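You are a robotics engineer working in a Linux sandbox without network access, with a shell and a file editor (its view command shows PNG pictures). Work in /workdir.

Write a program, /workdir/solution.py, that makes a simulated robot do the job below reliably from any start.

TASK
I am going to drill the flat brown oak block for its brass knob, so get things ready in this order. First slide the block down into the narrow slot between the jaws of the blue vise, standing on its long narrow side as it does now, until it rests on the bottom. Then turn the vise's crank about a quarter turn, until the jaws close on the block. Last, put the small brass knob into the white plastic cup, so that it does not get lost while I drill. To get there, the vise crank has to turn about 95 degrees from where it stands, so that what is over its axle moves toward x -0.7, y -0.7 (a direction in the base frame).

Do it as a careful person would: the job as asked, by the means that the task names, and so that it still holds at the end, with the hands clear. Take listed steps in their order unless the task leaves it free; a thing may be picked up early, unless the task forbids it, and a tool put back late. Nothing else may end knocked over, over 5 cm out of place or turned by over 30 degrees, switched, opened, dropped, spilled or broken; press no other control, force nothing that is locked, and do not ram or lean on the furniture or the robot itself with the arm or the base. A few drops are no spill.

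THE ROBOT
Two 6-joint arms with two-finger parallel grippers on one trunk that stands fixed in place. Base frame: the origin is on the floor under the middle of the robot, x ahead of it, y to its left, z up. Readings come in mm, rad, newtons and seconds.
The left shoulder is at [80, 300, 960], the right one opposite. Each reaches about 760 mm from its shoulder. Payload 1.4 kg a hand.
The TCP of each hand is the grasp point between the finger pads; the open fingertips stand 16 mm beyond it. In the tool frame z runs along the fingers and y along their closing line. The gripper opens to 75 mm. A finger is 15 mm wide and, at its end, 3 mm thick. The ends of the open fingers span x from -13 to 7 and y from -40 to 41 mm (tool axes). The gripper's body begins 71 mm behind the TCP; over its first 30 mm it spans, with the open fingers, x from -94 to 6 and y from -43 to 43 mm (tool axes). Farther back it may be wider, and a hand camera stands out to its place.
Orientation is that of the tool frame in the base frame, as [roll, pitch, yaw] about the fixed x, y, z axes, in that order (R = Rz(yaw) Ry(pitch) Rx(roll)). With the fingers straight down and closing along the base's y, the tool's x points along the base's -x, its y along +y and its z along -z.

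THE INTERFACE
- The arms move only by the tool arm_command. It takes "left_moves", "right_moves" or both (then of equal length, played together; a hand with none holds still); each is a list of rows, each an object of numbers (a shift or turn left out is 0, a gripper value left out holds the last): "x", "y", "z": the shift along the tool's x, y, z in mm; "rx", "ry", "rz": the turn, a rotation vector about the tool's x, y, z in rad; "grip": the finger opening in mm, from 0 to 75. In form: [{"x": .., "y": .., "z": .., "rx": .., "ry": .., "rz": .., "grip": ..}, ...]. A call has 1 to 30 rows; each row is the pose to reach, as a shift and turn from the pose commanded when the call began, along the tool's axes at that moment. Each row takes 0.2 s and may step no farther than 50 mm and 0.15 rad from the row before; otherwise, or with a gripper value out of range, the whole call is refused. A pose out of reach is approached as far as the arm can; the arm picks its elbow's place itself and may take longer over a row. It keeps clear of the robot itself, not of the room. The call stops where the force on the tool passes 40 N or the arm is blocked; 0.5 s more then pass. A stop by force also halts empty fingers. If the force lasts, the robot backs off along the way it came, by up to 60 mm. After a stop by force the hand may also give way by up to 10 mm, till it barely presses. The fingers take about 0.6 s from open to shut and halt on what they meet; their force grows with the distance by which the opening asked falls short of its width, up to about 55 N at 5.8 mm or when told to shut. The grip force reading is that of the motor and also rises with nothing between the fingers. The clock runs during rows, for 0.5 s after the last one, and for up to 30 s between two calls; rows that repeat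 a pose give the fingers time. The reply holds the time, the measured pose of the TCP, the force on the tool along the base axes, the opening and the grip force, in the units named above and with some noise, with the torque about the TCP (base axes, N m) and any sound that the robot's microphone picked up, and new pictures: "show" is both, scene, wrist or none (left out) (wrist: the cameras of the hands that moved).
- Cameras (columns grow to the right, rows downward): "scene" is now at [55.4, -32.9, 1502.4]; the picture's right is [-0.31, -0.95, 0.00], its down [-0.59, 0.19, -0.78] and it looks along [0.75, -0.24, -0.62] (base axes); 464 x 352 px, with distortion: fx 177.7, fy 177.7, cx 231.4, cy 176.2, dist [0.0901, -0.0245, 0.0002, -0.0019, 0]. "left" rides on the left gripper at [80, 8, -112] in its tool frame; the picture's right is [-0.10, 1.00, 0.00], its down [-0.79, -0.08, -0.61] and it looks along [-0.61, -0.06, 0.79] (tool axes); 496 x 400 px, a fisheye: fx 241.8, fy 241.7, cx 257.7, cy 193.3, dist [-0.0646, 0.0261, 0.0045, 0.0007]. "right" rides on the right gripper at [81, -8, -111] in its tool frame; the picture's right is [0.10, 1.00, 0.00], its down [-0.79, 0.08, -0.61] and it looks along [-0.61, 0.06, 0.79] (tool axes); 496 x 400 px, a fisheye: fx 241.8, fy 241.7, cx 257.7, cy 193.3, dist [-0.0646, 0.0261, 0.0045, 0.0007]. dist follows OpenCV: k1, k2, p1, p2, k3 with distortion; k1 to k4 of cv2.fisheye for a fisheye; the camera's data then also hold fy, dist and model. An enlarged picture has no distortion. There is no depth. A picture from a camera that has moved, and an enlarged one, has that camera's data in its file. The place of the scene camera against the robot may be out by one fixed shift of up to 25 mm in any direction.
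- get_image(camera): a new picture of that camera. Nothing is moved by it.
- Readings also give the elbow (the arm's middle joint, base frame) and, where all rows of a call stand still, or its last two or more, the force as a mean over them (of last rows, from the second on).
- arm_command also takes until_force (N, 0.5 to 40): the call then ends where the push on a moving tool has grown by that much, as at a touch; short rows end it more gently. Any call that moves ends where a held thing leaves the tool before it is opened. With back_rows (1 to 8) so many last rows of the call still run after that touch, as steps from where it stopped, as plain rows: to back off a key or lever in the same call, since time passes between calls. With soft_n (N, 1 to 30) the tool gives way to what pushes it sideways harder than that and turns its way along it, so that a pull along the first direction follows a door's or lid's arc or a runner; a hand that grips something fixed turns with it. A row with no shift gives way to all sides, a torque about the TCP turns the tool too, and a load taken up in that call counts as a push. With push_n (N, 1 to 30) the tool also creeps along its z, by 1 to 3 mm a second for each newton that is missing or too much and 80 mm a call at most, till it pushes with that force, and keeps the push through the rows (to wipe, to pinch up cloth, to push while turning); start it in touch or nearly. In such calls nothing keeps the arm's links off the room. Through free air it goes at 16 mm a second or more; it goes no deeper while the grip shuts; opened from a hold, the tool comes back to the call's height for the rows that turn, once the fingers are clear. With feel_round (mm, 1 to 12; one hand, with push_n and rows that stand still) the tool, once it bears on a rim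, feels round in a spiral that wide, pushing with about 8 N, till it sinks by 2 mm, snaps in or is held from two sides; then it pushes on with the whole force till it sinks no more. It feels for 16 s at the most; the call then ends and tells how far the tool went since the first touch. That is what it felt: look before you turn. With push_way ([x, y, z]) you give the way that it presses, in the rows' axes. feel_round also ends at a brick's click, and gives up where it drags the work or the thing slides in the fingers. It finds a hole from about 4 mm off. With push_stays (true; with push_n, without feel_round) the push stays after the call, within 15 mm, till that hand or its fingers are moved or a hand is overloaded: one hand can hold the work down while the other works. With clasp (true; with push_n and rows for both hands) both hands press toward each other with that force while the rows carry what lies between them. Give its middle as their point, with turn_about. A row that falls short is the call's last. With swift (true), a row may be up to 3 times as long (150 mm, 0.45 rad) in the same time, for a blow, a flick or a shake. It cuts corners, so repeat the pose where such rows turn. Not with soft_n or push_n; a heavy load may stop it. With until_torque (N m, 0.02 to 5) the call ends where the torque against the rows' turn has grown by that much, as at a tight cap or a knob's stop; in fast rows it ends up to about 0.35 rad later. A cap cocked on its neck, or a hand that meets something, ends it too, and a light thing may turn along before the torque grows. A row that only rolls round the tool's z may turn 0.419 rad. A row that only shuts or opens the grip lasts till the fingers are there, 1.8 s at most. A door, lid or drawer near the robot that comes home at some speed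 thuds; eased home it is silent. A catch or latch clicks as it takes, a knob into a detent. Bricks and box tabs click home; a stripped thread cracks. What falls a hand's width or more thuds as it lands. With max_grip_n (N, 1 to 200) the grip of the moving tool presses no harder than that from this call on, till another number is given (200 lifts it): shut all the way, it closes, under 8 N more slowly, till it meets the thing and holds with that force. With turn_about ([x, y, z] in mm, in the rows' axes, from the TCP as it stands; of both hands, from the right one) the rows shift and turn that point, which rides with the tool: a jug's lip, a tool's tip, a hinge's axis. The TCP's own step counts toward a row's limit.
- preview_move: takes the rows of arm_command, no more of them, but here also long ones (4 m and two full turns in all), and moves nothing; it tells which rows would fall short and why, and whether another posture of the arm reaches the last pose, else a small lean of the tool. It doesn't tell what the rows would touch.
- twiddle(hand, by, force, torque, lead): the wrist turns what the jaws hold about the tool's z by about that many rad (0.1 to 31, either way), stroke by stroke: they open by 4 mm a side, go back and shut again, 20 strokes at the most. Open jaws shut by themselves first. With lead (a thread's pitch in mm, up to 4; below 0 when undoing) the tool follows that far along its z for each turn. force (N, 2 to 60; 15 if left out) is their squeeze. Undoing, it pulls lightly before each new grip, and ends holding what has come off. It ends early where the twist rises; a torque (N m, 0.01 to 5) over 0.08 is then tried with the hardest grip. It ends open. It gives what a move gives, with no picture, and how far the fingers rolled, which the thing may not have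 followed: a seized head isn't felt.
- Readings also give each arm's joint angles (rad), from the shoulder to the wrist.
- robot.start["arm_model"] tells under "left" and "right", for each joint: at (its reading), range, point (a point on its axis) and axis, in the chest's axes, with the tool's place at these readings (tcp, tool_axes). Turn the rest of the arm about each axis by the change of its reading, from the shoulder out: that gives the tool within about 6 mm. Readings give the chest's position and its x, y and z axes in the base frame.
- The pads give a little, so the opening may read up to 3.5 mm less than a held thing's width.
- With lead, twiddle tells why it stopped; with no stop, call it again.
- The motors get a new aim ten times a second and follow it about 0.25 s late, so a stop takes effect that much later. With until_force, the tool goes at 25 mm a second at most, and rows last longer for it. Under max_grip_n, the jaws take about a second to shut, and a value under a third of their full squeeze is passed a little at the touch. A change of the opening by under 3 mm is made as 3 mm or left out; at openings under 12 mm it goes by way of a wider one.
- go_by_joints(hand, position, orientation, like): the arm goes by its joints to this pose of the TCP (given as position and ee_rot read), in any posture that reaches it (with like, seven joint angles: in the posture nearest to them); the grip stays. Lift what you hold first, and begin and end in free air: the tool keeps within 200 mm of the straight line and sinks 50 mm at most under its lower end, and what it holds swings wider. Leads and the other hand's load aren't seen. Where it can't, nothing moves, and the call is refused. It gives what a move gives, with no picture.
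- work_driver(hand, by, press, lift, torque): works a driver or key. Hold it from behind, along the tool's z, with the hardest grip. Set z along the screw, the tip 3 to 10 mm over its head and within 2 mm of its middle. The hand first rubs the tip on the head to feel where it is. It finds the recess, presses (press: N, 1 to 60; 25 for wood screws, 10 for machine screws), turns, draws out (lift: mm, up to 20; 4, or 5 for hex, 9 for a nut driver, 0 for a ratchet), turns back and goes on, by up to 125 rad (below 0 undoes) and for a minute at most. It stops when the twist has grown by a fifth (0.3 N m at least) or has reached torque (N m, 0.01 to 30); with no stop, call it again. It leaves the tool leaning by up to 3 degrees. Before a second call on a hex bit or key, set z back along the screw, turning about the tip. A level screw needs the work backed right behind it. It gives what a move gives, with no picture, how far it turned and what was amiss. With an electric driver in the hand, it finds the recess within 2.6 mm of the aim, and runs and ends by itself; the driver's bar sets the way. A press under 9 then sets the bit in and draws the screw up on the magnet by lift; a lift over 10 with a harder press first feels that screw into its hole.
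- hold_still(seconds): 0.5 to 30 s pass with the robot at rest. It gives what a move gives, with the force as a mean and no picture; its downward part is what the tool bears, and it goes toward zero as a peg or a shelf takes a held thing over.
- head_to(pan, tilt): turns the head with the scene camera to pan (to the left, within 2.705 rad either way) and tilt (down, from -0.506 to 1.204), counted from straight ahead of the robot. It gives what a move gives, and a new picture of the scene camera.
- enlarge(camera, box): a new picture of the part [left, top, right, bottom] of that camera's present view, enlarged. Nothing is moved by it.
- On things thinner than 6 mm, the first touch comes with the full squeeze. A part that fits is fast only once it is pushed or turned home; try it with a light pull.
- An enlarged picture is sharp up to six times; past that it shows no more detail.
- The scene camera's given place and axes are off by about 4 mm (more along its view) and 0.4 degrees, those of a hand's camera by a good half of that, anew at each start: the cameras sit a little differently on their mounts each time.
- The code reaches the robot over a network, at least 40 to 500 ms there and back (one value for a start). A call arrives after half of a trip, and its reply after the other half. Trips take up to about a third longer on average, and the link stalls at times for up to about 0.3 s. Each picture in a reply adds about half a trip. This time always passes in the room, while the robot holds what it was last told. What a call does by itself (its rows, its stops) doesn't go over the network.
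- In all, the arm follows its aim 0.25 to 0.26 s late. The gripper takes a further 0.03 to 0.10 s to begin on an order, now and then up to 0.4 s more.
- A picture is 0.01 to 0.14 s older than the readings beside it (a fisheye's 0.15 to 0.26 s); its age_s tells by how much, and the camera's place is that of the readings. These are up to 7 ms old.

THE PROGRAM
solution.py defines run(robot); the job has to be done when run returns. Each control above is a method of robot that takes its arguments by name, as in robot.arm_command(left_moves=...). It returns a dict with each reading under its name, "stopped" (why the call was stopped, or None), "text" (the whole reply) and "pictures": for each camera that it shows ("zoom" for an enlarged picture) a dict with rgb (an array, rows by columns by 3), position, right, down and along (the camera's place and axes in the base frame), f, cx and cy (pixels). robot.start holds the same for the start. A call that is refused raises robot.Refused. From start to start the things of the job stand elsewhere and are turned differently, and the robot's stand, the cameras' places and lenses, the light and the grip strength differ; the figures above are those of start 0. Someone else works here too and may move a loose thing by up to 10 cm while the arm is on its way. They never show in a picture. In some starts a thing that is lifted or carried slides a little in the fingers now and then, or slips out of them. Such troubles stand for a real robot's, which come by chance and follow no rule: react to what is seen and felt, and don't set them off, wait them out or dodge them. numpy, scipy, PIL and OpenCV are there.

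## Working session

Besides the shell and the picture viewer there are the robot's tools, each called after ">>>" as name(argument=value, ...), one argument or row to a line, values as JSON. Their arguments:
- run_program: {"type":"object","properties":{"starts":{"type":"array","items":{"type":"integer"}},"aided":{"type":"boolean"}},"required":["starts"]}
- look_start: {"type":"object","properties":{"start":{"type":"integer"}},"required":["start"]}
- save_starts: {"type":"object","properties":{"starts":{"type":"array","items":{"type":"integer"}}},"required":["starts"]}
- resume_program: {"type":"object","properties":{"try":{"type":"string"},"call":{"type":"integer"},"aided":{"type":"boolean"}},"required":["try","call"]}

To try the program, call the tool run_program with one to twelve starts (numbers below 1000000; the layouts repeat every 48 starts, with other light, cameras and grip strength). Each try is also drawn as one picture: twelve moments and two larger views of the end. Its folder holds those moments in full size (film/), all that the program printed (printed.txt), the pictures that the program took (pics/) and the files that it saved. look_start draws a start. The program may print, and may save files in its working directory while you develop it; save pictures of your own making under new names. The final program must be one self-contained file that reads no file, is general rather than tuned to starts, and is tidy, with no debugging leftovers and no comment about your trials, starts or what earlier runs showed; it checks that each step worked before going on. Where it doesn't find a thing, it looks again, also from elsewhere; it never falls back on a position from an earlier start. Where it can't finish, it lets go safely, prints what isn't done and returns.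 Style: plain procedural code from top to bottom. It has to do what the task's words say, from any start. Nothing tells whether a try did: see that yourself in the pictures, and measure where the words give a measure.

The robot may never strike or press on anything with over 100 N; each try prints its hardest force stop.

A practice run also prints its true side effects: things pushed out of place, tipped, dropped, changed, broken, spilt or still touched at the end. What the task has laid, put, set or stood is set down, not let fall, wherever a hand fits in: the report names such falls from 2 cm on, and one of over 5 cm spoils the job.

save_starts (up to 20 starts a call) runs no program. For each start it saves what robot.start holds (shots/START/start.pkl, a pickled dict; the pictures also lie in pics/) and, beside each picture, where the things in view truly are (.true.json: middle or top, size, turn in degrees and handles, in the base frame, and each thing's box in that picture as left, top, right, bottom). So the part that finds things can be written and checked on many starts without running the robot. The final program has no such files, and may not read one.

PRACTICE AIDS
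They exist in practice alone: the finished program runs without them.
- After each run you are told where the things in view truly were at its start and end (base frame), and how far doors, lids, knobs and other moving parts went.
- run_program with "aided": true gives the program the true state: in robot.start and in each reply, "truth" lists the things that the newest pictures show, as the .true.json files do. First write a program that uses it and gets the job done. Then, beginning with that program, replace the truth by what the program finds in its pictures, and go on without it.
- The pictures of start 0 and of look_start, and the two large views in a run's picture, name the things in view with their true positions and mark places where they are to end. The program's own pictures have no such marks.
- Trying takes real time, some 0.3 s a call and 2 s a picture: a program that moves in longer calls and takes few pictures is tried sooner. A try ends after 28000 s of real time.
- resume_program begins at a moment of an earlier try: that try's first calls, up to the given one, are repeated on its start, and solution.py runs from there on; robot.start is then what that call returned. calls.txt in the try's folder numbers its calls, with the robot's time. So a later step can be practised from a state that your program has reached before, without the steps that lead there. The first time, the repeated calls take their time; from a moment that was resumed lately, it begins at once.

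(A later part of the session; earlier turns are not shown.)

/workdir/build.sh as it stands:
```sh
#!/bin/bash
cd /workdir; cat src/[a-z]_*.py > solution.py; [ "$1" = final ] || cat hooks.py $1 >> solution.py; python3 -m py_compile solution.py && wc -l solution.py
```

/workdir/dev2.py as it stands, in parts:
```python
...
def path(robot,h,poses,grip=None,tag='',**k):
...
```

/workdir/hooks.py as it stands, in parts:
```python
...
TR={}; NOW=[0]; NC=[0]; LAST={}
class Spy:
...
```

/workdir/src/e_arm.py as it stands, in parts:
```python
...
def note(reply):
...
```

```bash
cd /workdir && python3 - <<'E'
import glob,re,os,collections
n=collections.Counter()
for d in sorted(glob.glob('runs/0[3-7]*_*')):
    if not os.path.exists(d+'/log.txt'): continue
    L=open(d+'/log.txt').read().split('\n')
    w=[i for i,l in enumerate(L) if 'wound read' in l]
    if not w: continue
    a=[l for l in L[w[-1]:] if ' crank angle' in l and 'jaw' in l]
    if not a: continue
    j=float(a[0].split('jaw')[1]); n[d[5:8]]+=1
    if j>1.7: print(d,L[w[-1]][-60:],'|',a[0][-40:])
print(dict(n),sum(n.values()))
E
ls -t e*.py | head -40 | tr '\n' ' '; grep -l "jaw" e*.py | tr '\n' ' '; ls -d src_v* final_*; diff <(sed -n '/^def wind/,/^def nudge/p' final_060.py) <(sed -n '/^def wind/,/^def nudge/p' final_080.py)
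```

```text
{'030': 5, '034': 3, '035': 2, '036': 4, '038': 4, '039': 5, '040': 7, '041': 8, '042': 7, '043': 8, '047': 8, '048': 8, '049': 7, '051': 7, '054': 1, '057': 8, '058': 9, '059': 8, '068': 3, '069': 3, '071': 6, '072': 11, '074': 6, '077': 8, '078': 10, '079': 6} 162
e37.py e36.py e35.py e34.py ed12.py ed11.py ed10.py ed9.py ed8.py ed7.py ed6.py ed5.py e33.py ed4.py e32.py ed3.py e31.py ed2.py ed1.py e30.py e26.py e25.py e23.py e24.py e22.py e21.py e20.py e14.py e13.py e12.py e11.py e10.py e9.py e8.py e7.py e6.py e5.py e4.py e3.py e2.py e1.py e10.py e11.py e12.py e14.py e2.py e20.py e21.py e23.py e3.py e37.py e5.py e6.py e7.py e8.py e9.py ed10.py ed11.py ed12.py final_060.py
final_080.py
src_v1
src_v2
src_v3
src_v4
src_v5
```

```bash
cd /workdir && for f in e12.py e14.py e20.py e21.py e23.py; do echo "## $f"; cat $f | cut -c1-220 | head -40; done; ls runs | grep -E "^0(1|2)" | tr '\n' ' '
```

```text
## e12.py
KP=np.array([80,80,80,10,10,10.])
def jac(h,q):
    return np.array([(fk(h,q+d*1e-4)[0]-fk(h,q)[0])/1e-4/1000 for d in np.eye(6)]).T
def rep(*a): pass
VAR={0:(1.0,0),1:(4.0,0),2:(1.0,6),3:(1.0,-6),5:(4.0,6),6:(4.0,-6),7:(1.0,0),8:(0.4,0),9:(8,0),10:(0.4,0),11:(8,0),12:(4,0)}
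KEY={(625,-195):0,(638,-119):1,(562,-251):2,(623,-139):3,(580,-168):5,(554,-197):6,(634,-129):7,(642,-95):8,(630,-124):9,(604,-157):10,(645,-181):11,(647,-105):12}
def run(robot):
    gj(robot,'right',[230,-520,1050.],tool(-0.9,0.3))
    gj(robot,'left',[230,520,1050.],tool(0.9,0.3))
    c=robot.head_to(pan=0.,tilt=0.7); T=truth(c); c=c['pictures']['scene']; h='left'
    step,A=VAR[KEY[tuple(int(x) for x in T['oak block']['centre'][:2])]]; print('VAR deg/row',step,'axial',A)
    v=np.array(T['vise jaws']['top']); n=np.array(T['vise crank']['axis']); n/=np.linalg.norm(n); a=np.cross(Z,n)
    P=lambda f,x=-197:v+x*n-28*Z+rot(n,f)@(75*Z)
    Rf=lambda f:rot(n,f-np.radians(25))@tool(np.arctan2(n[1],n[0]),np.radians(75))
    R=Rf(0)
    def show():
        t=truth(zoom(robot,'scene',c,v-80*n,40))
        print('     crank',t['vise crank']['now'],'jaw',t['vise jaw']['now']); return t['vise crank']['now']
    r=gj(robot,h,P(0)-80*R[:,2],R)
    off=np.array([-4,-6,-2.])
    r=settle(robot,h,P(0)+off,R,r=r,n=2)
    r=mv(robot,h,*CMD[h],grip=0); off=pose(r,h)[0]-P(0); g=0; F=4
    while g<100:
        ps=[]
        for i in range(int(min(28,np.ceil(25/step)))):
            g+=step; f=np.radians(g); q=ik(h,P(f)+off,Rf(f))[0]; t=np.cross(n,rot(n,f)@Z); k=min(1,g/10)
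            ps.append(fk(h,q+jac(h,q).T@(k*(F*t+A*n))/KP))
        r=path(robot,h,ps); d=pose(r,h)[0]-off-(v-28*Z); f1=np.arctan2(-d@a,d@Z)
        if r['stopped'] or step>0.5 or g>100: print('aim',round(g),'read',round(np.degrees(f1)),'F',np.round(r['left_contact_force']),r['left_gripper_width'],(r['stopped'] or '')[:60])
        if r['stopped']: break
    r=mv(robot,h,*pose(r,h)); r=mv(robot,h,*CMD[h],grip=45); mv(robot,h,CMD[h][0]-70*CMD[h][1][:,2]); show()
## e14.py
def rep(*a): pass
def zoomf(robot,c,P,f):
    return zoom(robot,'scene',c,P,max(39,232*c['f']/f))
def run(robot):
    gj(robot,'left',[230,520,1050.],tool(0.9,0.3))
    gj(robot,'right',[230,-520,1050.],tool(-0.9,0.3))
    T=truth(robot.start); v=np.array(T['vise jaws']['top']); y=np.radians(T['vise jaws']['yaw']+180); a=np.array([np.cos(y),np.sin(y),0]); n=np.cross(a,Z)
    m=v-150*a
    r=robot.head_to(pan=float(np.arctan2(m[1],m[0]-50)),tilt=0.7); c=r['pictures']['scene']; T.update(truth(r))
    zoomf(robot,c,v-40*n,800)
    zoomf(robot,c,v-320*a+120*n-60*Z,520)
    for k in ('oak block','cabinet knob','oil measuring cup'): zoomf(robot,c,T[k]['centre'],1200)
    json.dump(T,open('truth.json','w'))
## e20.py

def tr(robot):
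    if NOW[0]-TR['vise jaw']['t']>0.01: close_up(robot,world['vise'][:3,3],200)
    return TR['vise crank']['now'],TR['vise jaw']['now']
def trial(robot,name,force=28,pull=8,pitch=75,roll=-35,x=5):
    g=HANDLE@turn(rad(roll)*X)@tool(0,rad(pitch))@shift(x)
    world['crank']=crank_pose(world['vise'],rad(tr(robot)[0]))
    for _ in range(2):
        move(robot,'left',world['crank']@g,step=12,within=1.5,tries=2); sight(robot,'left','crank')
    move(robot,'left',world['crank']@g,step=12,within=1.5,tries=2)
    close_up(robot,world['vise'][:3,3],200); a0=tr(robot)
    lag=arms['left']['lag']; w=set_grip(robot,'left',0,max_grip_n=force); res='quiet'
    try:
        lead_handle(robot,g,rad(95),rad(24),4,pull); move(robot,'left',tool_pose('left'),tries=1,free=False)
        set_grip(robot,'left',27)
    except Trouble as e:
        res='STOP '+str(e).split('limit at')[-1].split('):')[-1][:12].strip()+' at %.0f:%.1f'%tr(robot); set_grip(robot,'left',27); arms['left']['lag']=lag
        try: lead_handle(robot,g,rad(95),rad(12),1,0)
        except Trouble as e: res+=' FORKSTOP '+str(e)[30:80]
    after=[tr(robot)]
    for _ in range(2): robot.hold_still(seconds=0.5); after.append(tr(robot))
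    if max(a[1] for a in after)-min(a[1] for a in after)>0.15 or after[0][1]>2: res+=' CHATTER'
    res+=' read %.0f | %.0f %s'%(np.degrees(hand_angle(g)),after[-1][0],[a[1] for a in after])
    # back
    arms['left']['lag']=lag
    set_grip(robot,'left',25)
    for k in range(3):
        path=[]
        for a in np.arange(hand_angle(g),rad(-4),-rad(3)):
            c=crank_pose(world['vise'],a); q=joints_for('left',c@g@shift(5))[0]; path.append(q+force_lag('left',q,(0,0,0),c[:3,1]*(2+2*k)))
        try: follow(robot,'left',path,free=False)
        except Trouble: arms['left']['lag']=lag
        if tr(robot)[0]<8: break
    open('res.txt','a').write('%-10s from %.0f w %.1f %s\n'%(name,a0[0],w,res))
    move(robot,'left',tool_pose('left'),tries=1,free=False); set_grip(robot,'left',55)
    return tr(robot)[0]<14
VARS=[('pull8',{}),('pull16',dict(pull=16)),('p85',dict(pitch=85,roll=-45)),('p62',dict(pitch=62)),('push12',dict(pull=-12))]*2
def _run(robot):
    raise_and_park_both(robot); find_vise(robot); look_at_crank(robot)
    g0=crank_grip(0,CRANK_TURN); reach_for_handle(robot,g0); close_up(robot,world['vise'][:3,3],200)
## e21.py

def _run(robot):
    raise_and_park_both(robot); find_vise(robot); look_at_crank(robot)
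    g0=crank_grip(0,CRANK_TURN); reach_for_handle(robot,g0)
    set_grip(robot,'left',0,max_grip_n=200); arm=arms['left']; lag=arm['lag']
    grip=inv(crank_pose(world['vise'],angle_of(tool_pose('left'))))@tool_pose('left')
    close_up(robot,world['vise'][:3,3],200)
    S=dict(a=0.,f=np.zeros(2))
    def go(*legs):
        path=[]
        for a1,f1,n in legs:
            a0,f0=S['a'],S['f']; f1=np.array(f1,float)
            for k in np.arange(1,n+1)/n:
                crank=crank_pose(world['vise'],rad(a0+k*(a1-a0))); q=joints_for('left',crank@grip)[0]; f=f0+k*(f1-f0)
                path.append(q+force_lag('left',q,(0,0,0),-crank[:3,:3]@(f[0],f[1],0)))
            S['a'],S['f']=a1,f1
        try: follow(robot,'left',path,free=False)
        except Trouble as e:
            arm['lag']=lag; W('[%s]'%str(e)[11:85]); S['f']=np.zeros(2); S['a']=np.degrees(angle_of(tool_pose('left')))
            if 'blocked' not in str(e): raise
    def st(): c,j=TR['vise crank']['now'],TR['vise jaw']['now']; return '%.1f:%.1f(%+.2f)'%(c,j,j-c/72)
    def W(s): open('res.txt','a').write(s+'\n')
    k=int(world['vise'][0,3]*7+world['vise'][1,3]*3+robot.start['left_position'][0]*10)
    try:
      for rep in range(2):
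        for goal in (46,62,78,94):
            k+=1; name='ABCD'[k%4]; s0=st()
            go((S['a'],(24,3),6)); s1=st()
            go((goal,(24,3),int(abs(goal-S['a'])/1.6)+1)); s2=st(); a=S['a']; r=np.degrees(angle_of(tool_pose('left')))
            if name=='A': go((a,(0,0),6))
            if name=='B': go((a-6,(0,-3),8))
            if name=='C': go((a-2,(24,-3),3),(a-6,(0,-3),4))
            if name=='D': go((a,(0,0),2))
            W('%s in %s %s  at %s aim %.0f read %.0f -> %s'%(name,s0,s1,s2,a,r,st()))
            if TR['vise jaw']['now']>2.2: raise Trouble('chatter')
        if rep==0:
            go((S['a'],(26,-3),6)); go((45,(26,-3),25)); go((10,(26,-3),20)); W('back '+st())
    except Trouble as e: W(str(e)[:20])
    set_grip(robot,'left',50)
## e23.py

def W(s): open('res.txt','a').write(s+' ')
def st(): c,j=TR['vise crank']['now'],TR['vise jaw']['now']; return '%.0f:%+.2f'%(c,j-c/72)
_lead=lead_handle
def lead_handle(robot,grip,angles,pulls):
    V=world['vise']; arm=arms['left']
    try: _lead(robot,grip,angles,pulls)
    finally:
        F=V[:3,:3].T@arm['force']
        W('%.0f/%.0f'%(np.ravel(pulls)[-1],F[0])+('[%s]'%st() if np.size(pulls)>4 else ''))
def _run(robot):
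    note(robot.start)
    for arm in arms.values(): arm["command"]=arm["read"]
    raise_and_park_both(robot); find_vise(robot); g=look_at_crank(robot)+CRANK_TURN
    persist(robot,lambda r:turn_crank(r,g),3); W('end '+st()+'\n')
010_start9 011_start9 012_start9 013_start9 014_start9 015_start0 015_start1 015_start3 015_start9 016_start9 017_start0 017_start1 017_start2 017_start3 017_start5 017_start6 017_start8 017_start9 018_start9 019_start48 019_start49 019_start50 019_start51 019_start52 019_start53 019_start54 019_start55 019_start56 019_start58 019_start59 019_start72 020_start0 020_start9 021_start0 021_start4 021_start9 022_start0 022_start3 022_start4 022_start9 023_start0 023_start9 024_start0 024_start10 024_start9 025_start0 025_start10 025_start9 026_start0 026_start3 026_start9 027_start1 027_start3 027_start5 027_start7 028_start0 028_start10 028_start3 028_start4 028_start9 029_start10 029_start11 029_start3 029_start4 029_start5 029_start7 
```

```bash
cd /workdir && cat > e38.py <<'E'

def run(robot):
    robot=Spy(robot); note(robot.start)
    robot.get_image(camera='scene')
    def st(tag,r): print(tag,TR['vise crank']['now'],TR['vise jaw']['now'],r['left_position'],r['left_contact_force'],r['left_gripper_width'])
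    st('hold',robot.hold_still(seconds=1.3))
    if MODE=='ease': st('ease',robot.arm_command(left_moves=[{'grip':0}],max_grip_n=8))
    if MODE=='step':
        for g in (17,20,23): st('step',robot.arm_command(left_moves=[{'grip':g}]))
    st('open',robot.arm_command(left_moves=[{'grip':55}]))
    st('hold',robot.hold_still(seconds=1))
MODE='plain'
E
./build.sh e38.py
```

```text
1745 solution.py
```

>>> resume_program(
  try="080_start409",
  call=89,
  aided=true,
)

```text
start 409: the program ran to its end; ended at 128 s after 4 calls; force stops 0; side effects: none; picture: runs/084_start409/film.png
truly, at the start (base frame, mm): oak block middle [596.0, -224.0, 917.0], turned -173.0 degrees; vise jaws top [731.0, -66.0, 958.0], turned -135.0 degrees; vise crank middle [625.0, 40.0, 960.0], turned to 0.0 degrees (shut 0.0, open 360.0); cabinet knob middle [441.0, -375.0, 893.0], turned 119.0 degrees; oil measuring cup middle [648.0, -393.0, 930.0], turned -20.0 degrees; drive sprocket middle [489.0, -472.0, 886.0], turned 45.0 degrees; drive sprocket middle [390.0, -571.0, 886.0], turned 45.0 degrees; rag cabinet top drawer middle [631.0, -419.0, 713.0], slid to -0.0 (shut 0.0, open 392.0); valve cover middle [539.0, -663.0, 902.0], turned 45.0 degrees; vise jaw middle [700.0, -35.0, 968.0], slid to 0.0 (shut 0.0, open 42.0)
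truly, at the end (base frame, mm): oak block middle [732.0, -66.0, 995.0], turned -134.0 degrees; vise crank middle [605.0, 18.0, 926.0], turned to 97.3 degrees (shut 0.0, open 360.0); cabinet knob middle [441.0, -375.0, 893.0], turned 119.0 degrees; oil measuring cup middle [648.0, -393.0, 930.0], turned -20.0 degrees; vise jaw middle [700.0, -36.0, 968.0], slid to 1.2 (shut 0.0, open 42.0); drive sprocket middle [390.0, -571.0, 886.0], turned 45.0 degrees; drive sprocket middle [489.0, -472.0, 886.0], turned 45.0 degrees; valve cover middle [539.0, -663.0, 902.0], turned 45.0 degrees; sponge middle [887.0, -151.0, 896.0]
truly, parts that move: vise crank turns from 0 (shut) to 360 (open) degrees: 0 at the start, 0 to 97.3 on the way, 97.3 at the end; rag cabinet top drawer slides from 0 (shut) to 392 (open) mm: -0 at the start, -0 to -0 on the way, -0 at the end; vise jaw slides from 0 (shut) to 42 (open) mm: 0 at the start, 0 to 1.2 on the way, 1.2 at the end
hold 97.3 1.2 [532.3, 20.3, 935.3] [3.2, -3.5, -1.0] 20.1
open 97.3 1.2 [530.3, 21.7, 930.9] [1.0, -1.0, 0.1] 55.2
hold 97.3 1.2 [530.2, 21.7, 930.8] [1.6, -1.3, -0.4] 55.2
```

```bash
cd /workdir && ls && cat build.sh && ./build.sh final && cmp solution.py final_080.py && echo same && wc -l solution.py && ls runs | tail -8
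```

```text
__pycache__
build.sh
dev.py
dev2.py
e1.py
e10.py
e11.py
e12.py
e13.py
e14.py
e2.py
e20.py
e21.py
e22.py
e23.py
e24.py
e25.py
e26.py
e3.py
e30.py
e31.py
e32.py
e33.py
e34.py
e35.py
e36.py
e37.py
e38.py
e4.py
e5.py
e6.py
e7.py
e8.py
e9.py
ed1.py
ed10.py
ed11.py
ed12.py
ed2.py
ed3.py
ed4.py
ed5.py
ed6.py
ed7.py
ed8.py
ed9.py
final_060.py
final_080.py
hooks.py
kin.py
lay.py
lg.sh
lib.py
m.png
mont.py
pics
r2.py
runs
shots
solution.py
src
src_v1
src_v2
src_v3
src_v4
src_v5
st.sh
start0
sub.py
sumrun.sh
t1.py
t10.py
t11.py
t12.py
t13.py
t14.py
t15.py
t16.py
t17.py
t18.py
t19.py
t2.py
t20.py
t21.py
t22.py
t23.py
t24.py
t25.py
t26.py
t27.py
t28.py
t29.py
t3.py
t30.py
t31.py
t32.py
t33.py
t34.py
t35.py
t36.py
t4.py
t5.py
t6.py
t7.py
t8.py
t9.py
tab.py
vfit.pkl
vfit.py
vfit2.pkl
vfit2.py
vfit3.pkl
vfit3.py
vfit4.pkl
vfit4.py
vfit5.pkl
vfit5.py
vis.py
vm.py
#!/bin/bash
cd /workdir; cat src/[a-z]_*.py > solution.py; [ "$1" = final ] || cat hooks.py $1 >> solution.py; python3 -m py_compile solution.py && wc -l solution.py
1633 solution.py
same
1633 solution.py
080_start408
080_start409
080_start410
080_start411
081_start409
082_start409
083_start409
084_start409
```

```bash
cd /workdir && cat src/g_crank.py
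```

```text
# ---------------------------------------------------------------- the crank

CRANK_TURN, CRANK_SLACK = rad(95), rad(7)
CRANK_PULL, CRANK_DRAG = 27, 0.12
HANDLE = shift(-196, 0, CRANK_RADIUS)


def look_at_crank(robot):
    """Note the crank's pose as the head camera sees it, and return its angle from straight up."""
    for margin in (50, 110):
        view = close_up(robot, apply(world["vise"], [(-190, -90, -110), (-190, 90, 60)]), margin)
        support, angle = best_of(crank_in(view, guess) for guess in rad(np.arange(-180, 180, 30)))
        if support > 0.6:
            world["crank"] = crank_pose(world["vise"], angle)
            return wrap(angle)
    raise Trouble("the crank is not to be seen")


def hand_angle():
    """How far round the crank's axle the left hand is from straight above it."""
    _, y, z = (inv(world["vise"] @ AXLE) @ tool_pose("left"))[:3, 3]
    return np.arctan2(-y, z)


def crank_grip(start, end):
    """The left tool's pose on the crank: fingers as straight along the handle as the arm can keep through the turn."""
    boxes = obstacles(["crank"])
    for pitch in rad((82, 75)):
        grip = HANDLE @ turn(-np.pi / 4 * X) @ tool(0, pitch)
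        poses = [crank_pose(world["vise"], angle) @ shift(-back) @ grip
                 for angle in np.linspace(start, end, 5) for back in (0, 50)]
        if leeway("left", poses, boxes, opening=50) > 28:
            break
    return grip


def lead_handle(robot, grip, angles, pulls):
    """Lead the handle through these angles while pulling along it with these forces."""
    path = []
    for angle, pull in np.broadcast(angles, pulls):
        crank = crank_pose(world["vise"], angle)
        q = joints_for("left", crank @ grip)[0]
        path.append(q + force_lag("left", q, (0, 0, 0), -pull * crank[:3, :3] @ (1, CRANK_DRAG, 0)))
    follow(robot, "left", path, free=False)


def grip_on_handle():
    return inv(crank_pose(world["vise"], hand_angle())) @ tool_pose("left")


def reading_ahead(robot):
    """How far the loaded hand's reading runs ahead of the crank, as the hand's camera shows."""
    error, read = arms["left"]["error"], hand_angle()
    world["crank"] = crank_pose(world["vise"], read - rad(4))
    sight(robot, "left", "crank", first=True)
    arms["left"]["error"] = error
    return read - turn_of(inv(world["vise"]) @ world["crank"])[0]


def wind(robot, goal):
    """Turn the gripped crank on. A steady pull takes up the spindle's play, so that the jaw follows without jumping."""
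    arm, axle = arms["left"], world["vise"][:3, 0]
    grip, aim, pull, ahead = grip_on_handle(), hand_angle(), CRANK_PULL - 3, None
    lead_handle(robot, grip, aim, np.linspace(0, pull, 13)[1:])
    for _ in range(40):
        if ahead is None and hand_angle() > goal - rad(9):
            ahead = reading_ahead(robot)
        rest = goal + (ahead or 0) - hand_angle()
        if rest < rad(0.7) or aim > hand_angle() + rad(20) or arm["adrift"]:
            break
        grip = between(grip, grip_on_handle(), 0.6)
        lack = CRANK_PULL - arm["force"] @ axle
        pulls = np.linspace(pull, np.clip(pull + 0.6 * lack, 15, 40), 5)[1:]
        stretch = 0 if lack > 5 and pull < 40 else np.clip(rest, rad(1.5), rad(6.4))
        lead_handle(robot, grip, aim + stretch * np.linspace(0.25, 1, 4), pulls)
        aim, pull = aim + stretch, pulls[-1]
    lead_handle(robot, grip, aim, np.linspace(pull, np.clip(pull - arm["force"] @ axle, 0, 10), 16)[1:])


def nudge(robot, goal):
    """Push a shaking crank on in short steps, with its handle loose between the fingers."""
    grip, aim = grip_on_handle(), hand_angle()
    while aim < goal + rad(10) and hand_angle() < goal:
        lead_handle(robot, grip, aim + rad(np.arange(1, 7)), 0)
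        aim += rad(6)


def turn_crank(robot, goal):
    """One go at the crank, unless it is there already. Returns whether it has reached the goal angle."""
    arm, angle = arms["left"], look_at_crank(robot)
    if wrap(goal - angle) < CRANK_SLACK:
        return True
    grip = crank_grip(angle, goal)
    close_in(robot, "left", "crank", [grip @ shift(0, 0, -back) for back in (95, 50, 0)], 60)
    if not 17 < set_grip(robot, "left", 0, max_grip_n=200) < 25:
        raise Trouble("the fingers did not close on the crank's handle")
    lag = arm["lag"]
    for _ in range(4):
        try:
            wind(robot, goal + rad(2))
            break
        except Collision as stop:
            arm["lag"] = lag
            if "blocked" not in str(stop):
                open_fingers(robot, "left", 34)
                nudge(robot, goal)
                break
    open_fingers(robot, "left", 55)
    world["crank"] = crank_pose(world["vise"], hand_angle())
    withdraw(robot, "left", 0, 62)
    return wrap(goal - look_at_crank(robot)) < CRANK_SLACK
```

```bash
cd /workdir && ls runs/080_start407 && cat runs/080_start407/printed.txt | tail -20; echo ------; for d in runs/080_start409 runs/08[1-4]_start409; do echo "== $d"; ls $d | tr '\n' ' '; echo; tail -8 $d/printed.txt | cut -c1-220; done; echo; cat e38.py; cat sumrun.sh
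```

```text
calls.txt
film
film.png
pics
printed.txt
solution.py
Done.
------
== runs/080_start409
calls.txt film film.png pics printed.txt solution.py 
Not done: the block is no longer in the vise.
== runs/081_start409
calls.txt film film.png pics printed.txt solution.py 
118.5 [530.7, 24.3, 927.9] [18.3, -18.2, 4.9] [-0.09, -0.22, -0.03] 20.1 [('oak block', [732.0, -66.0, 995.0], None), ('vise crank', [604.0, 18.0, 926.0], 97.3), ('vise jaw', [700.0, -36.0, 968.0], 1.0)] []
== runs/082_start409
calls.txt film film.png pics printed.txt solution.py 
122.3 [532.3, 20.3, 935.2] [4.7, -2.9, 0.4] [0.04, -0.08, 0.02] 20.1 [('oak block', [732.0, -66.0, 995.0], None), ('vise crank', [605.0, 18.0, 926.0], 97.3), ('vise jaw', [700.0, -36.0, 968.0], 1.2)] []
== runs/083_start409
calls.txt film film.png pics printed.txt solution.py 
123.6 [530.1, 21.8, 931.0] [1.4, -0.8, 0.3] [0.06, -0.09, -0.03] 55.2 [('oak block', [730.0, -74.0, 1000.0], None), ('vise crank', [608.0, 15.0, 926.0], 97.3), ('vise jaw', [704.0, -39.0, 968.0], 6.1)] []
== runs/084_start409
calls.txt film film.png pics printed.txt solution.py 
hold 97.3 1.2 [532.3, 20.3, 935.3] [3.2, -3.5, -1.0] 20.1
open 97.3 1.2 [530.3, 21.7, 930.9] [1.0, -1.0, 0.1] 55.2
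hold 97.3 1.2 [530.2, 21.7, 930.8] [1.6, -1.3, -0.4] 55.2


def run(robot):
    robot=Spy(robot); note(robot.start)
    robot.get_image(camera='scene')
    def st(tag,r): print(tag,TR['vise crank']['now'],TR['vise jaw']['now'],r['left_position'],r['left_contact_force'],r['left_gripper_width'])
    st('hold',robot.hold_still(seconds=1.3))
    if MODE=='ease': st('ease',robot.arm_command(left_moves=[{'grip':0}],max_grip_n=8))
    if MODE=='step':
        for g in (17,20,23): st('step',robot.arm_command(left_moves=[{'grip':g}]))
    st('open',robot.arm_command(left_moves=[{'grip':55}]))
    st('hold',robot.hold_still(seconds=1))
MODE='plain'
#!/bin/bash
for d in /workdir/runs/$1_*; do echo "== ${d##*_} $(cat $d/res.txt 2>/dev/null)"; grep -E "OOR|STOP|TROUBLE|NOSIGHT|SLIP" $d/log.txt | grep -v " c1 " | sed 's/stopped in //; s/the force on the tool passed its limit at//' | cut -c1-120 | head -${2:-6}; done
```

```bash
cd /workdir && ls src && cat src/[h-z]_*.py
```

```text
a_geom.py
b_shapes.py
c_vision.py
d_scene.py
e_arm.py
f_block.py
g_crank.py
h_knob.py
z_run.py


# ---------------------------------------------------------------- the knob

PINCH = np.array([-1.5, 0, 10.5])
KNOB_OPENING, CUP_OPENING = 56, 42


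def knob_poses():
    """The tool's poses, from the knob, on the way to a pinch of its thick part: as steep as the arm can reach."""
    knob = world["knob"]
    pinch = apply(knob, (0, 0, -4))
    plans = []
    for askew, pitch in itertools.product(rad((0, 15, -15, 30, -30, 45, -45)), rad((25, 32, 39, 46, 52))):
        grip = shift(pinch) @ tool(from_shoulder(knob) + askew, pitch) @ shift(-PINCH)
        poses = [shift(rise * Z) @ grip @ shift(0, 0, -back) for rise, back in ((70, 40), (25, 15), (5, 0), (-7, 0))]
        room = min(leeway("right", poses, obstacles(["knob"]), fingers=False),
                   leeway("right", poses, obstacles(["knob"], bench=False), opening=KNOB_OPENING))
        oblique = abs(knob[:3, 2] @ grip[:3, 1] * (knob[:3, 2] @ np.cross(Z, grip[:3, 1])))
        plans.append((min(room, 22) - 10 * abs(askew) - 5 * pitch - 25 * oblique, [inv(knob) @ pose for pose in poses]))
    rating, poses = best_of(plans)
    if rating < -20:
        raise Trouble("the knob can't be gripped where it is")
    return poses


def take_knob(robot):
    """Go down round the knob until the fingertips rest on the bench, and lift it."""
    *approach, grip = knob_poses()
    close_in(robot, "right", "knob", approach, KNOB_OPENING)
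    move(robot, "right", world["knob"] @ grip, step=4, tries=1, free=False)
    must_see(robot, "right", "knob")
    grasp(robot, "right", "knob", 10, 38)
    move(robot, "right", shift(20 * Z) @ tool_pose("right") @ shift(0, 0, -15), step=8, tries=1)


def room_in_cup(pose):
    """How far the hand stays from the cup's wall, for a pose from the cup's middle."""
    balls = hand_balls("right", CUP_OPENING)
    x, y, z = apply(pose, balls[:, :3]).T
    wall = np.clip(z, -50, 50)
    return (np.hypot(np.hypot(x, y) - 39 - 0.06 * wall, z - wall) - balls[:, 3]).min()


def cup_entry():
    """The tool's poses, from the cup, over the rim and as deep inside as the hand fits."""
    cup, boxes = world["cup"], obstacles(["cup"])
    entries = []
    for pitch, ahead in itertools.product(rad(np.arange(20, 91, 5)), (0, 5, 10)):
        over = shift(0, 0, 50 + 32) @ turn(from_shoulder(cup) * Z) @ shift(ahead) @ tool(0, pitch) @ shift(-PINCH)
        if room_in_cup(over) > 8:
            poses = (shift(0, 0, -depth) @ over for depth in range(0, 100, 4))
            inside = list(itertools.takewhile(lambda pose: room_in_cup(pose) > 7, poses))[-1]
            room = leeway("right", [cup @ over, cup @ inside], boxes)
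            if room > 5:
                entries.append((2 * min(room, 15) - inside[2, 3] - 0.3 * ahead, (over, inside)))
    if not entries:
        raise Trouble("the cup is out of reach")
    return best_of(entries)[1]


def lower_into_cup(robot):
    over, inside = cup_entry()
    start, goal = tool_pose("right"), world["cup"] @ over
    before = shift(-70 * turn(from_shoulder(goal) * Z)[:3, 0] + 15 * Z) @ goal
    if leeway("right", [between(start, before, share) for share in (0.2, 0.4, 0.6, 0.8)], obstacles(), opening=35) < 20:
        travel(robot, "right", joints_for("right", before)[0])
    move(robot, "right", before, step=18)
    must_see(robot, "right", "cup", first=True)
    over, inside = cup_entry()
    move(robot, "right", world["cup"] @ over, step=15, within=2)
    must_see(robot, "right", "cup")
    move(robot, "right", world["cup"] @ between(over, inside, 0.6), step=8, within=2)
    move(robot, "right", world["cup"] @ inside, step=6, tries=1)
    if norm((held_pose() - world["cup"])[:2, 3]) > 22:
        raise Trouble("the knob is not over the cup's opening")
    bear(-1)
    let_go(robot, CUP_OPENING)
    move(robot, "right", shift(15 * Z) @ world["cup"] @ over, step=10, tries=1)
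    move(robot, "right", before, tries=1)
    park(robot, "right")


def knob_is_in_cup(robot):
    """Whether the knob was last known within the cup's rim, and is not to be seen on the bench."""
    last = world.pop("knob", None)
    find_on_bench(robot, "cup")
    if last is None or norm((last - world["cup"])[:2, 3]) > 35 or search_bench(robot, "knob"):
        return False
    world["knob"] = last
    return True


def knob_into_cup(robot):
    """One go at the knob, unless it is in the cup already. Returns whether it is in."""
    if knob_is_in_cup(robot):
        return True
    if not arms["right"]["held"]:
        find_on_bench(robot, "knob")
        take_knob(robot)
    lower_into_cup(robot)
    return knob_is_in_cup(robot)


# ---------------------------------------------------------------- the job

def put_back(robot):
    """Set the held thing down where it was taken from."""
    set_grip(robot, holder(), 0, max_grip_n=200)
    place, here = arms[holder()]["resting_place"], held_pose()
    near = norm((here - place)[:2, 3]) < 40 or here[2, 3] < place[2, 3] + 35
    height = place[2, 3] + 20 if near else in_slot(0, JAW_TOP + 14)[2, 3]
    for pose in (here, place):
        goals = [shift((height - pose[2, 3]) * Z - back * world["vise"][:3, 1]) @ pose for back in range(0, 100, 5)]
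        carry(robot, next((goal for goal in goals if spare_reach(goal) > 0), goals[0]), step=15, tries=1)
    set_down(robot, place)
    let_go(robot)


def clear_hands(robot, keep):
    """Back out of the work and park. The hand sets down what it holds unless that is the thing to keep."""
    for hand, arm in arms.items():
        if arm["held"] and arm["held"][0] != keep:
            put_back(robot)
        if not is_parked(hand):
            if not arm["held"]:
                open_fingers(robot, hand, max(arm["opening"], 50))
            withdraw(robot, hand, 40 if hand == "right" and abs(arm["read"][2, 1]) < 0.7 else 0, 70)


def recover(robot, keep):
    """Returns whether the hands could be cleared."""
    for _ in range(4):
        try:
            clear_hands(robot, keep)
            return True
        except (Trouble, robot.Refused) as trouble:
            print("While clearing the hands:", trouble)
    return False


def persist(robot, step, patience):
    """Repeat a step until it reports success. Each go uses up patience: more for trouble, most for a collision."""
    while patience > 0:
        try:
            if step(robot):
                return True
            patience -= 1
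        except (Trouble, robot.Refused) as trouble:
            print("Trouble:", trouble)
            patience -= 6 if isinstance(trouble, Collision) else 2
            if "vise" in world and not recover(robot, keep="knob" if patience > 0 else None):
                return False
            if not isinstance(trouble, OutOfReach):
                for arm in arms.values():
                    arm["error"] = np.zeros(6)
    return False


def survey(robot):
    raise_and_park_both(robot)
    find_vise(robot)
    world["crank goal"] = look_at_crank(robot) + CRANK_TURN
    return True


def run(robot):
    note(robot.start)
    for arm in arms.values():
        arm["command"] = arm["read"]
    steps = [("the block is not in the vise", block_into_vise, 16),
             ("the crank is not turned", lambda robot: turn_crank(robot, world["crank goal"]), 8),
             ("the knob is not in the cup", knob_into_cup, 12)]
    if persist(robot, survey, 6):
        while steps and persist(robot, *steps[0][1:]):
            steps.pop(0)
    undone = [complaint for complaint, _, _ in steps]
    if not undone and not block_is_in_slot(robot):
        undone = ["the block is no longer in the vise"]
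    print("Not done: " + ", ".join(undone) + "." if undone else "Done.")
```

View /workdir/runs/080_start407/film.png

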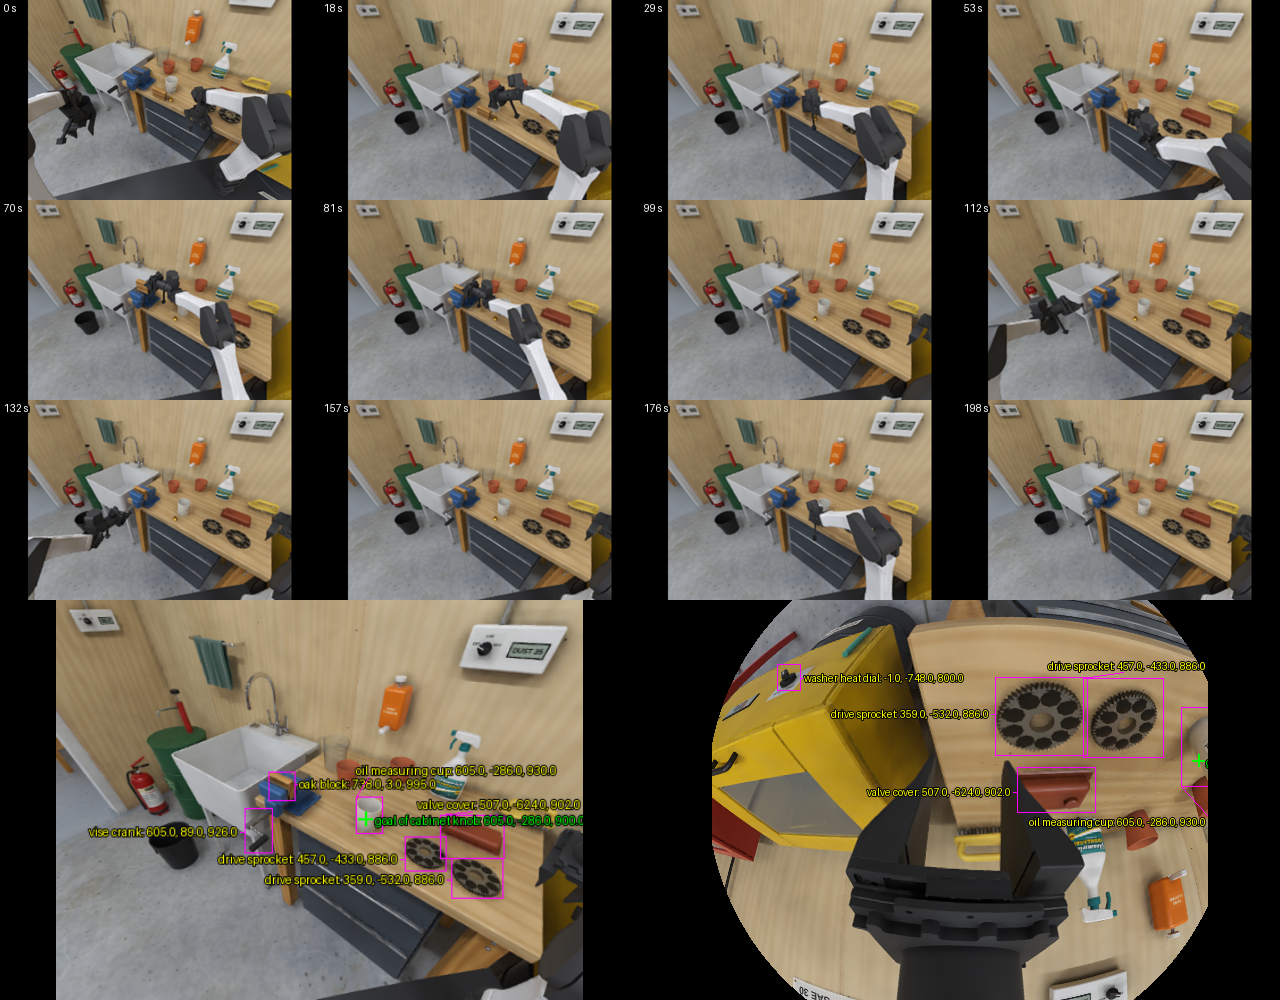

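```bash
cd /workdir && sed -n 80,96p runs/080_start409/calls.txt | cut -c1-260; grep -n "def open_fingers" -A14 src/e_arm.py; grep -n "def set_grip" -A14 src/e_arm.py; grep -n "hold_still" src/*.py; grep -n "def note" -A28 src/*.py
```

```text
80 106.3 s arm_command
81 108.0 s arm_command
82 109.7 s arm_command
83 111.3 s arm_command
84 113.0 s arm_command
85 113.3 s get_image
86 115.2 s arm_command
87 116.9 s arm_command
88 118.5 s arm_command
89 122.3 s arm_command
90 123.6 s arm_command
91 126.2 s arm_command
92 133.3 s arm_command
93 133.6 s enlarge
94 134.3 s enlarge
95 134.9 s enlarge
96 135.4 s enlarge
157:def open_fingers(robot, hand, opening):
158-    for _ in range(4):
159-        if set_grip(robot, hand, opening) > opening - 4:
160-            return
161-    raise Trouble("the fingers do not open")
162-
163-
164-# ---------------------------------------------------------------- keeping clear
165-
166-def hand_balls(hand, opening):
167-    """Balls (x, y, z, radius) that enclose fingers, gripper and camera."""
168-    finger = [(-3, 1, 10, 7), (-5, 3, -4, 11), (-7, 6, -24, 13), (-26, 6, -24, 13),
169-              (-8, 9, -48, 15), (-42, 9, -44, 15), (-76, 9, -54, 16)]
170-    balls = [(x, side * (opening / 2 + y), z, r) for x, y, z, r in finger for side in (-1, 1)]
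171-    balls += [(x, y, -82, 19) for x in (-11, -44, -77) for y in (-42, 0, 42)]
150:def set_grip(robot, hand, opening, **options):
151-    arm = arms[hand]
152-    if note(robot.arm_command(**{hand + "_moves": [{"grip": float(opening)}]}, **options))["stopped"]:
153-        arm["command"] = arm["read"]
154-    return arm["opening"]
155-
156-
157-def open_fingers(robot, hand, opening):
158-    for _ in range(4):
159-        if set_grip(robot, hand, opening) > opening - 4:
160-            return
161-    raise Trouble("the fingers do not open")
162-
163-
164-# ---------------------------------------------------------------- keeping clear
src/e_arm.py:70:def note(reply):
src/e_arm.py-71-    for hand, arm in arms.items():
src/e_arm.py-72-        rotation = Rotation.from_euler("xyz", reply[hand + "_ee_rot"])
src/e_arm.py-73-        arm["read"] = shift(reply[hand + "_position"]) @ turn(rotation.as_rotvec())
src/e_arm.py-74-        arm["q"] = np.delete(reply[hand + "_joint angles"], 2)
src/e_arm.py-75-        arm["opening"] = reply[hand + "_gripper_width"]
src/e_arm.py-76-        arm["force"] = np.array(reply[hand + "_contact_force"])
src/e_arm.py-77-    return reply
src/e_arm.py-78-
src/e_arm.py-79-
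src/e_arm.py-80-def forget_held(hand):
src/e_arm.py-81-    name, seat = arms[hand]["held"]
src/e_arm.py-82-    arms[hand]["held"], world[name] = None, tool_pose(hand) @ seat
src/e_arm.py-83-    return name
src/e_arm.py-84-
src/e_arm.py-85-
src/e_arm.py-86-def row_of(step):
src/e_arm.py-87-    return dict(zip(("x", "y", "z", "rx", "ry", "rz"), np.r_[step[:3, 3], turn_of(step)].tolist()))
src/e_arm.py-88-
src/e_arm.py-89-
src/e_arm.py-90-def levers(hand, q, point=(0, 0, 0)):
src/e_arm.py-91-    """How far a point of the tool moves for a turn of each joint."""
src/e_arm.py-92-    here = apply(chain(hand, q)[1], point)
src/e_arm.py-93-    return np.array([apply(chain(hand, q + 1e-4 * axis)[1], point) - here for axis in np.eye(6)]) / 1e-4
src/e_arm.py-94-
src/e_arm.py-95-
src/e_arm.py-96-def force_lag(hand, q, point, force):
src/e_arm.py-97-    """How far the joints have to be commanded ahead for a point of the tool to exert a force."""
src/e_arm.py-98-    return levers(hand, q, point) @ force / 1000 / JOINT_STIFFNESS
```

```bash
cd /workdir && cat > e39.py <<'EOF'


def run(robot):
    robot=Spy(robot); note(robot.start)
    if HOLD: robot.hold_still(seconds=HOLD)
    r=robot.arm_command(left_moves=[{'grip':OPEN}])
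    robot.hold_still(seconds=1)
    robot.get_image(camera='scene')
    print('hold',HOLD,'open',OPEN,'crank',TR['vise crank']['now'],'jaw',TR['vise jaw']['now'],r['left_position'],r['left_contact_force'])
HOLD,OPEN=0,55
EOF
cat > setx.sh <<'EOF'
#!/bin/bash
cd /workdir; sed -i "s/^HOLD,OPEN=.*/HOLD,OPEN=$1,$2/" e39.py; ./build.sh e39.py
EOF
chmod +x setx.sh; ./setx.sh 0 54; sed -n 1,60p hooks.py
```

```text
1743 solution.py

# ---- DEV HOOKS
import time as _time, traceback as _tb
np.set_printoptions(suppress=True,precision=1,linewidth=200)
TR={}; NOW=[0]; NC=[0]; LAST={}
class Spy:
    def __init__(s,r): s.r=r; s.start=r.start; s.Refused=r.Refused; s.take(r.start)
    def take(s,x):
        t=x.get('truth')
        if t:
            for y in (t.get('things',t) if isinstance(t,dict) else t): TR[y['name']]=dict(y,t=x.get('t',NOW[0]))
        NOW[0]=x.get('t',NOW[0])
        if 'out of reach' in x.get('text',''): P('OOR',[l for l in x['text'].split('\n') if 'out of reach' in l][0][:5]+x['text'].split('as far as the arm can:')[1].split('\n')[0][-110:])
        if x.get('stopped'): P('STOP',x['stopped'][:110])
        return x
    def __getattr__(s,k):
        def f(**a): NC[0]+=1; return s.take(getattr(s.r,k)(**a))
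        return f
LOG=[]
def P(*a):
    LOG.append('%5.1f c%d '%(NOW[0],NC[0])+' '.join(str(x) for x in a)); open('log.txt','a').write(LOG[-1]+'\n')
def tv():
    t=TR['vise jaws']; v=np.array(t['top'],float)
    for c in [(731.3,-66.4),(731.3,4.3),(695.9,-31.1),(766.6,39.6),(564,270),(614,220)]:
        if norm(v[:2]-c)<2: v[:2]=c
    return shift(v)@turn(rad(t['yaw']+90)*Z)
KEY={'block':'oak block','knob':'cabinet knob','cup':'oil measuring cup'}
def belief(name):
    h=holder() and arms[holder()]['held']; p=held_pose() if h and h[0]==name else world.get(name)
    if p is None: return '-'
    q=inv(world['vise'])@p
    if name=='crank': return 'angle %.1f'%np.degrees(turn_of(q)[0])+(' true %s jaw %s'%(TR['vise crank']['now'],TR.get('vise jaw',{}).get('now')) if 'vise crank' in TR else '')
    s='%s'%q[:3,3]+(' yaw %.1f tilt %.1f'%(np.degrees(wrap(heading(q[:3,0])-np.pi/2,np.pi)),np.degrees(np.arccos(min(1,abs(q[2,2]))))) if name=='block' else '')
    t=TR.get(KEY[name])
    if t and 'vise jaws' in TR:
        s+=' | true %s'%apply(inv(tv()),t['centre'])+(' yaw %.0f tilt %.0f'%(np.degrees(wrap(rad(t['yaw'])-heading(tv()[:3,1]),np.pi)),t.get('tilt',0)) if name=='block' else '')+(' old' if NOW[0]-t['t']>1.5 else '')
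    return s
def draw(v,shapes,poses,cam):
    im=np.asarray(v['rgb'])[:,:,::-1].copy(); m=outline(v,shapes,inv(cam)@np.array(poses),5)
    if len(m['body']):
        o,g=edge_offsets(v,m,2.5)
        for u,k in zip(m['pixel'],g&(abs(o)<2)): cv2.circle(im,(int(round(u[0]*4)),int(round(u[1]*4))),4,(0,255,0) if k else (0,0,255),-1,cv2.LINE_AA,2)
    return im
_fit=fit
def fit(views,shapes,layout,*a,**k):
    x,s=_fit(views,shapes,layout,*a,**k); LAST.update(lay0=layout(0*x),views=views,shapes=shapes,lay=layout(x),x=x,s=s); return x,s
def snap(tag):
    for i,(v,c) in enumerate(zip(LAST['views'],LAST['lay'][0])): cv2.imwrite('o%03d_%s%d.png'%(NC[0],tag,i),draw(v,LAST['shapes'],LAST['lay'][1],c))
def hook(name,after=None,before=None):
    if name not in globals(): return
    g=globals()[name]
    def f(*a,**k):
        if before: before(*a,**k)
        try: r=g(*a,**k)
        except Trouble as e:
            if not getattr(e,'told',0): P('TROUBLE in',name,str(e)[:80]); e.told=1
            raise
        if after: after(r,*a,**k)
        return r
    globals()[name]=f
```

>>> resume_program(
  try="080_start409",
  call=89,
  aided=true,
)

```text
start 409: the program ran to its end; ended at 126 s after 3 calls; force stops 0; side effects: none; picture: runs/085_start409/film.png
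truly, at the start (base frame, mm): oak block middle [596.0, -224.0, 917.0], turned -173.0 degrees; vise jaws top [731.0, -66.0, 958.0], turned -135.0 degrees; vise crank middle [625.0, 40.0, 960.0], turned to 0.0 degrees (shut 0.0, open 360.0); cabinet knob middle [441.0, -375.0, 893.0], turned 119.0 degrees; oil measuring cup middle [648.0, -393.0, 930.0], turned -20.0 degrees; drive sprocket middle [489.0, -472.0, 886.0], turned 45.0 degrees; drive sprocket middle [390.0, -571.0, 886.0], turned 45.0 degrees; rag cabinet top drawer middle [631.0, -419.0, 713.0], slid to -0.0 (shut 0.0, open 392.0); valve cover middle [539.0, -663.0, 902.0], turned 45.0 degrees; vise jaw middle [700.0, -35.0, 968.0], slid to 0.0 (shut 0.0, open 42.0)
truly, at the end (base frame, mm): oak block middle [737.0, -56.0, 996.0], turned -136.0 degrees; vise crank middle [604.0, 18.0, 926.0], turned to 97.4 degrees (shut 0.0, open 360.0); cabinet knob middle [441.0, -375.0, 893.0], turned 119.0 degrees; oil measuring cup middle [648.0, -393.0, 930.0], turned -20.0 degrees; vise jaw middle [700.0, -36.0, 968.0], slid to 1.0 (shut 0.0, open 42.0); drive sprocket middle [390.0, -571.0, 886.0], turned 45.0 degrees; drive sprocket middle [489.0, -472.0, 886.0], turned 45.0 degrees; valve cover middle [539.0, -663.0, 902.0], turned 45.0 degrees; sponge middle [887.0, -151.0, 896.0]
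truly, parts that move: vise crank turns from 0 (shut) to 360 (open) degrees: 0 at the start, 0 to 97.4 on the way, 97.4 at the end; rag cabinet top drawer slides from 0 (shut) to 392 (open) mm: -0 at the start, -0 to -0 on the way, -0 at the end; vise jaw slides from 0 (shut) to 42 (open) mm: 0 at the start, 0 to 1.4 on the way, 1 at the end
hold 0 open 54 crank 97.4 jaw 1.4 [529.9, 21.8, 930.7] [0.4, -1.2, 0.3]
```

```bash
cd /workdir && ./setx.sh 1.0 54
```

```text
1743 solution.py
```

>>> resume_program(
  try="080_start409",
  call=89,
  aided=true,
)

```text
start 409: the program ran to its end; ended at 128 s after 4 calls; force stops 0; side effects: none; picture: runs/086_start409/film.png
truly, at the start (base frame, mm): oak block middle [596.0, -224.0, 917.0], turned -173.0 degrees; vise jaws top [731.0, -66.0, 958.0], turned -135.0 degrees; vise crank middle [625.0, 40.0, 960.0], turned to 0.0 degrees (shut 0.0, open 360.0); cabinet knob middle [441.0, -375.0, 893.0], turned 119.0 degrees; oil measuring cup middle [648.0, -393.0, 930.0], turned -20.0 degrees; drive sprocket middle [489.0, -472.0, 886.0], turned 45.0 degrees; drive sprocket middle [390.0, -571.0, 886.0], turned 45.0 degrees; rag cabinet top drawer middle [631.0, -419.0, 713.0], slid to -0.0 (shut 0.0, open 392.0); valve cover middle [539.0, -663.0, 902.0], turned 45.0 degrees; vise jaw middle [700.0, -35.0, 968.0], slid to 0.0 (shut 0.0, open 42.0)
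truly, at the end (base frame, mm): oak block middle [732.0, -66.0, 995.0], turned -134.0 degrees; vise crank middle [605.0, 18.0, 926.0], turned to 97.3 degrees (shut 0.0, open 360.0); cabinet knob middle [441.0, -375.0, 893.0], turned 119.0 degrees; oil measuring cup middle [648.0, -393.0, 930.0], turned -20.0 degrees; vise jaw middle [701.0, -36.0, 968.0], slid to 1.2 (shut 0.0, open 42.0); drive sprocket middle [390.0, -571.0, 886.0], turned 45.0 degrees; drive sprocket middle [489.0, -472.0, 886.0], turned 45.0 degrees; valve cover middle [539.0, -663.0, 902.0], turned 45.0 degrees; sponge middle [887.0, -151.0, 896.0]
truly, parts that move: vise crank turns from 0 (shut) to 360 (open) degrees: 0 at the start, 0 to 97.3 on the way, 97.3 at the end; rag cabinet top drawer slides from 0 (shut) to 392 (open) mm: -0 at the start, -0 to -0 on the way, -0 at the end; vise jaw slides from 0 (shut) to 42 (open) mm: 0 at the start, 0 to 1.2 on the way, 1.2 at the end
hold 1.0 open 54 crank 97.3 jaw 1.2 [530.2, 21.7, 930.8] [1.0, -1.0, 0.1]
```

```bash
cd /workdir && ./setx.sh 0 56
```

```text
1743 solution.py
```

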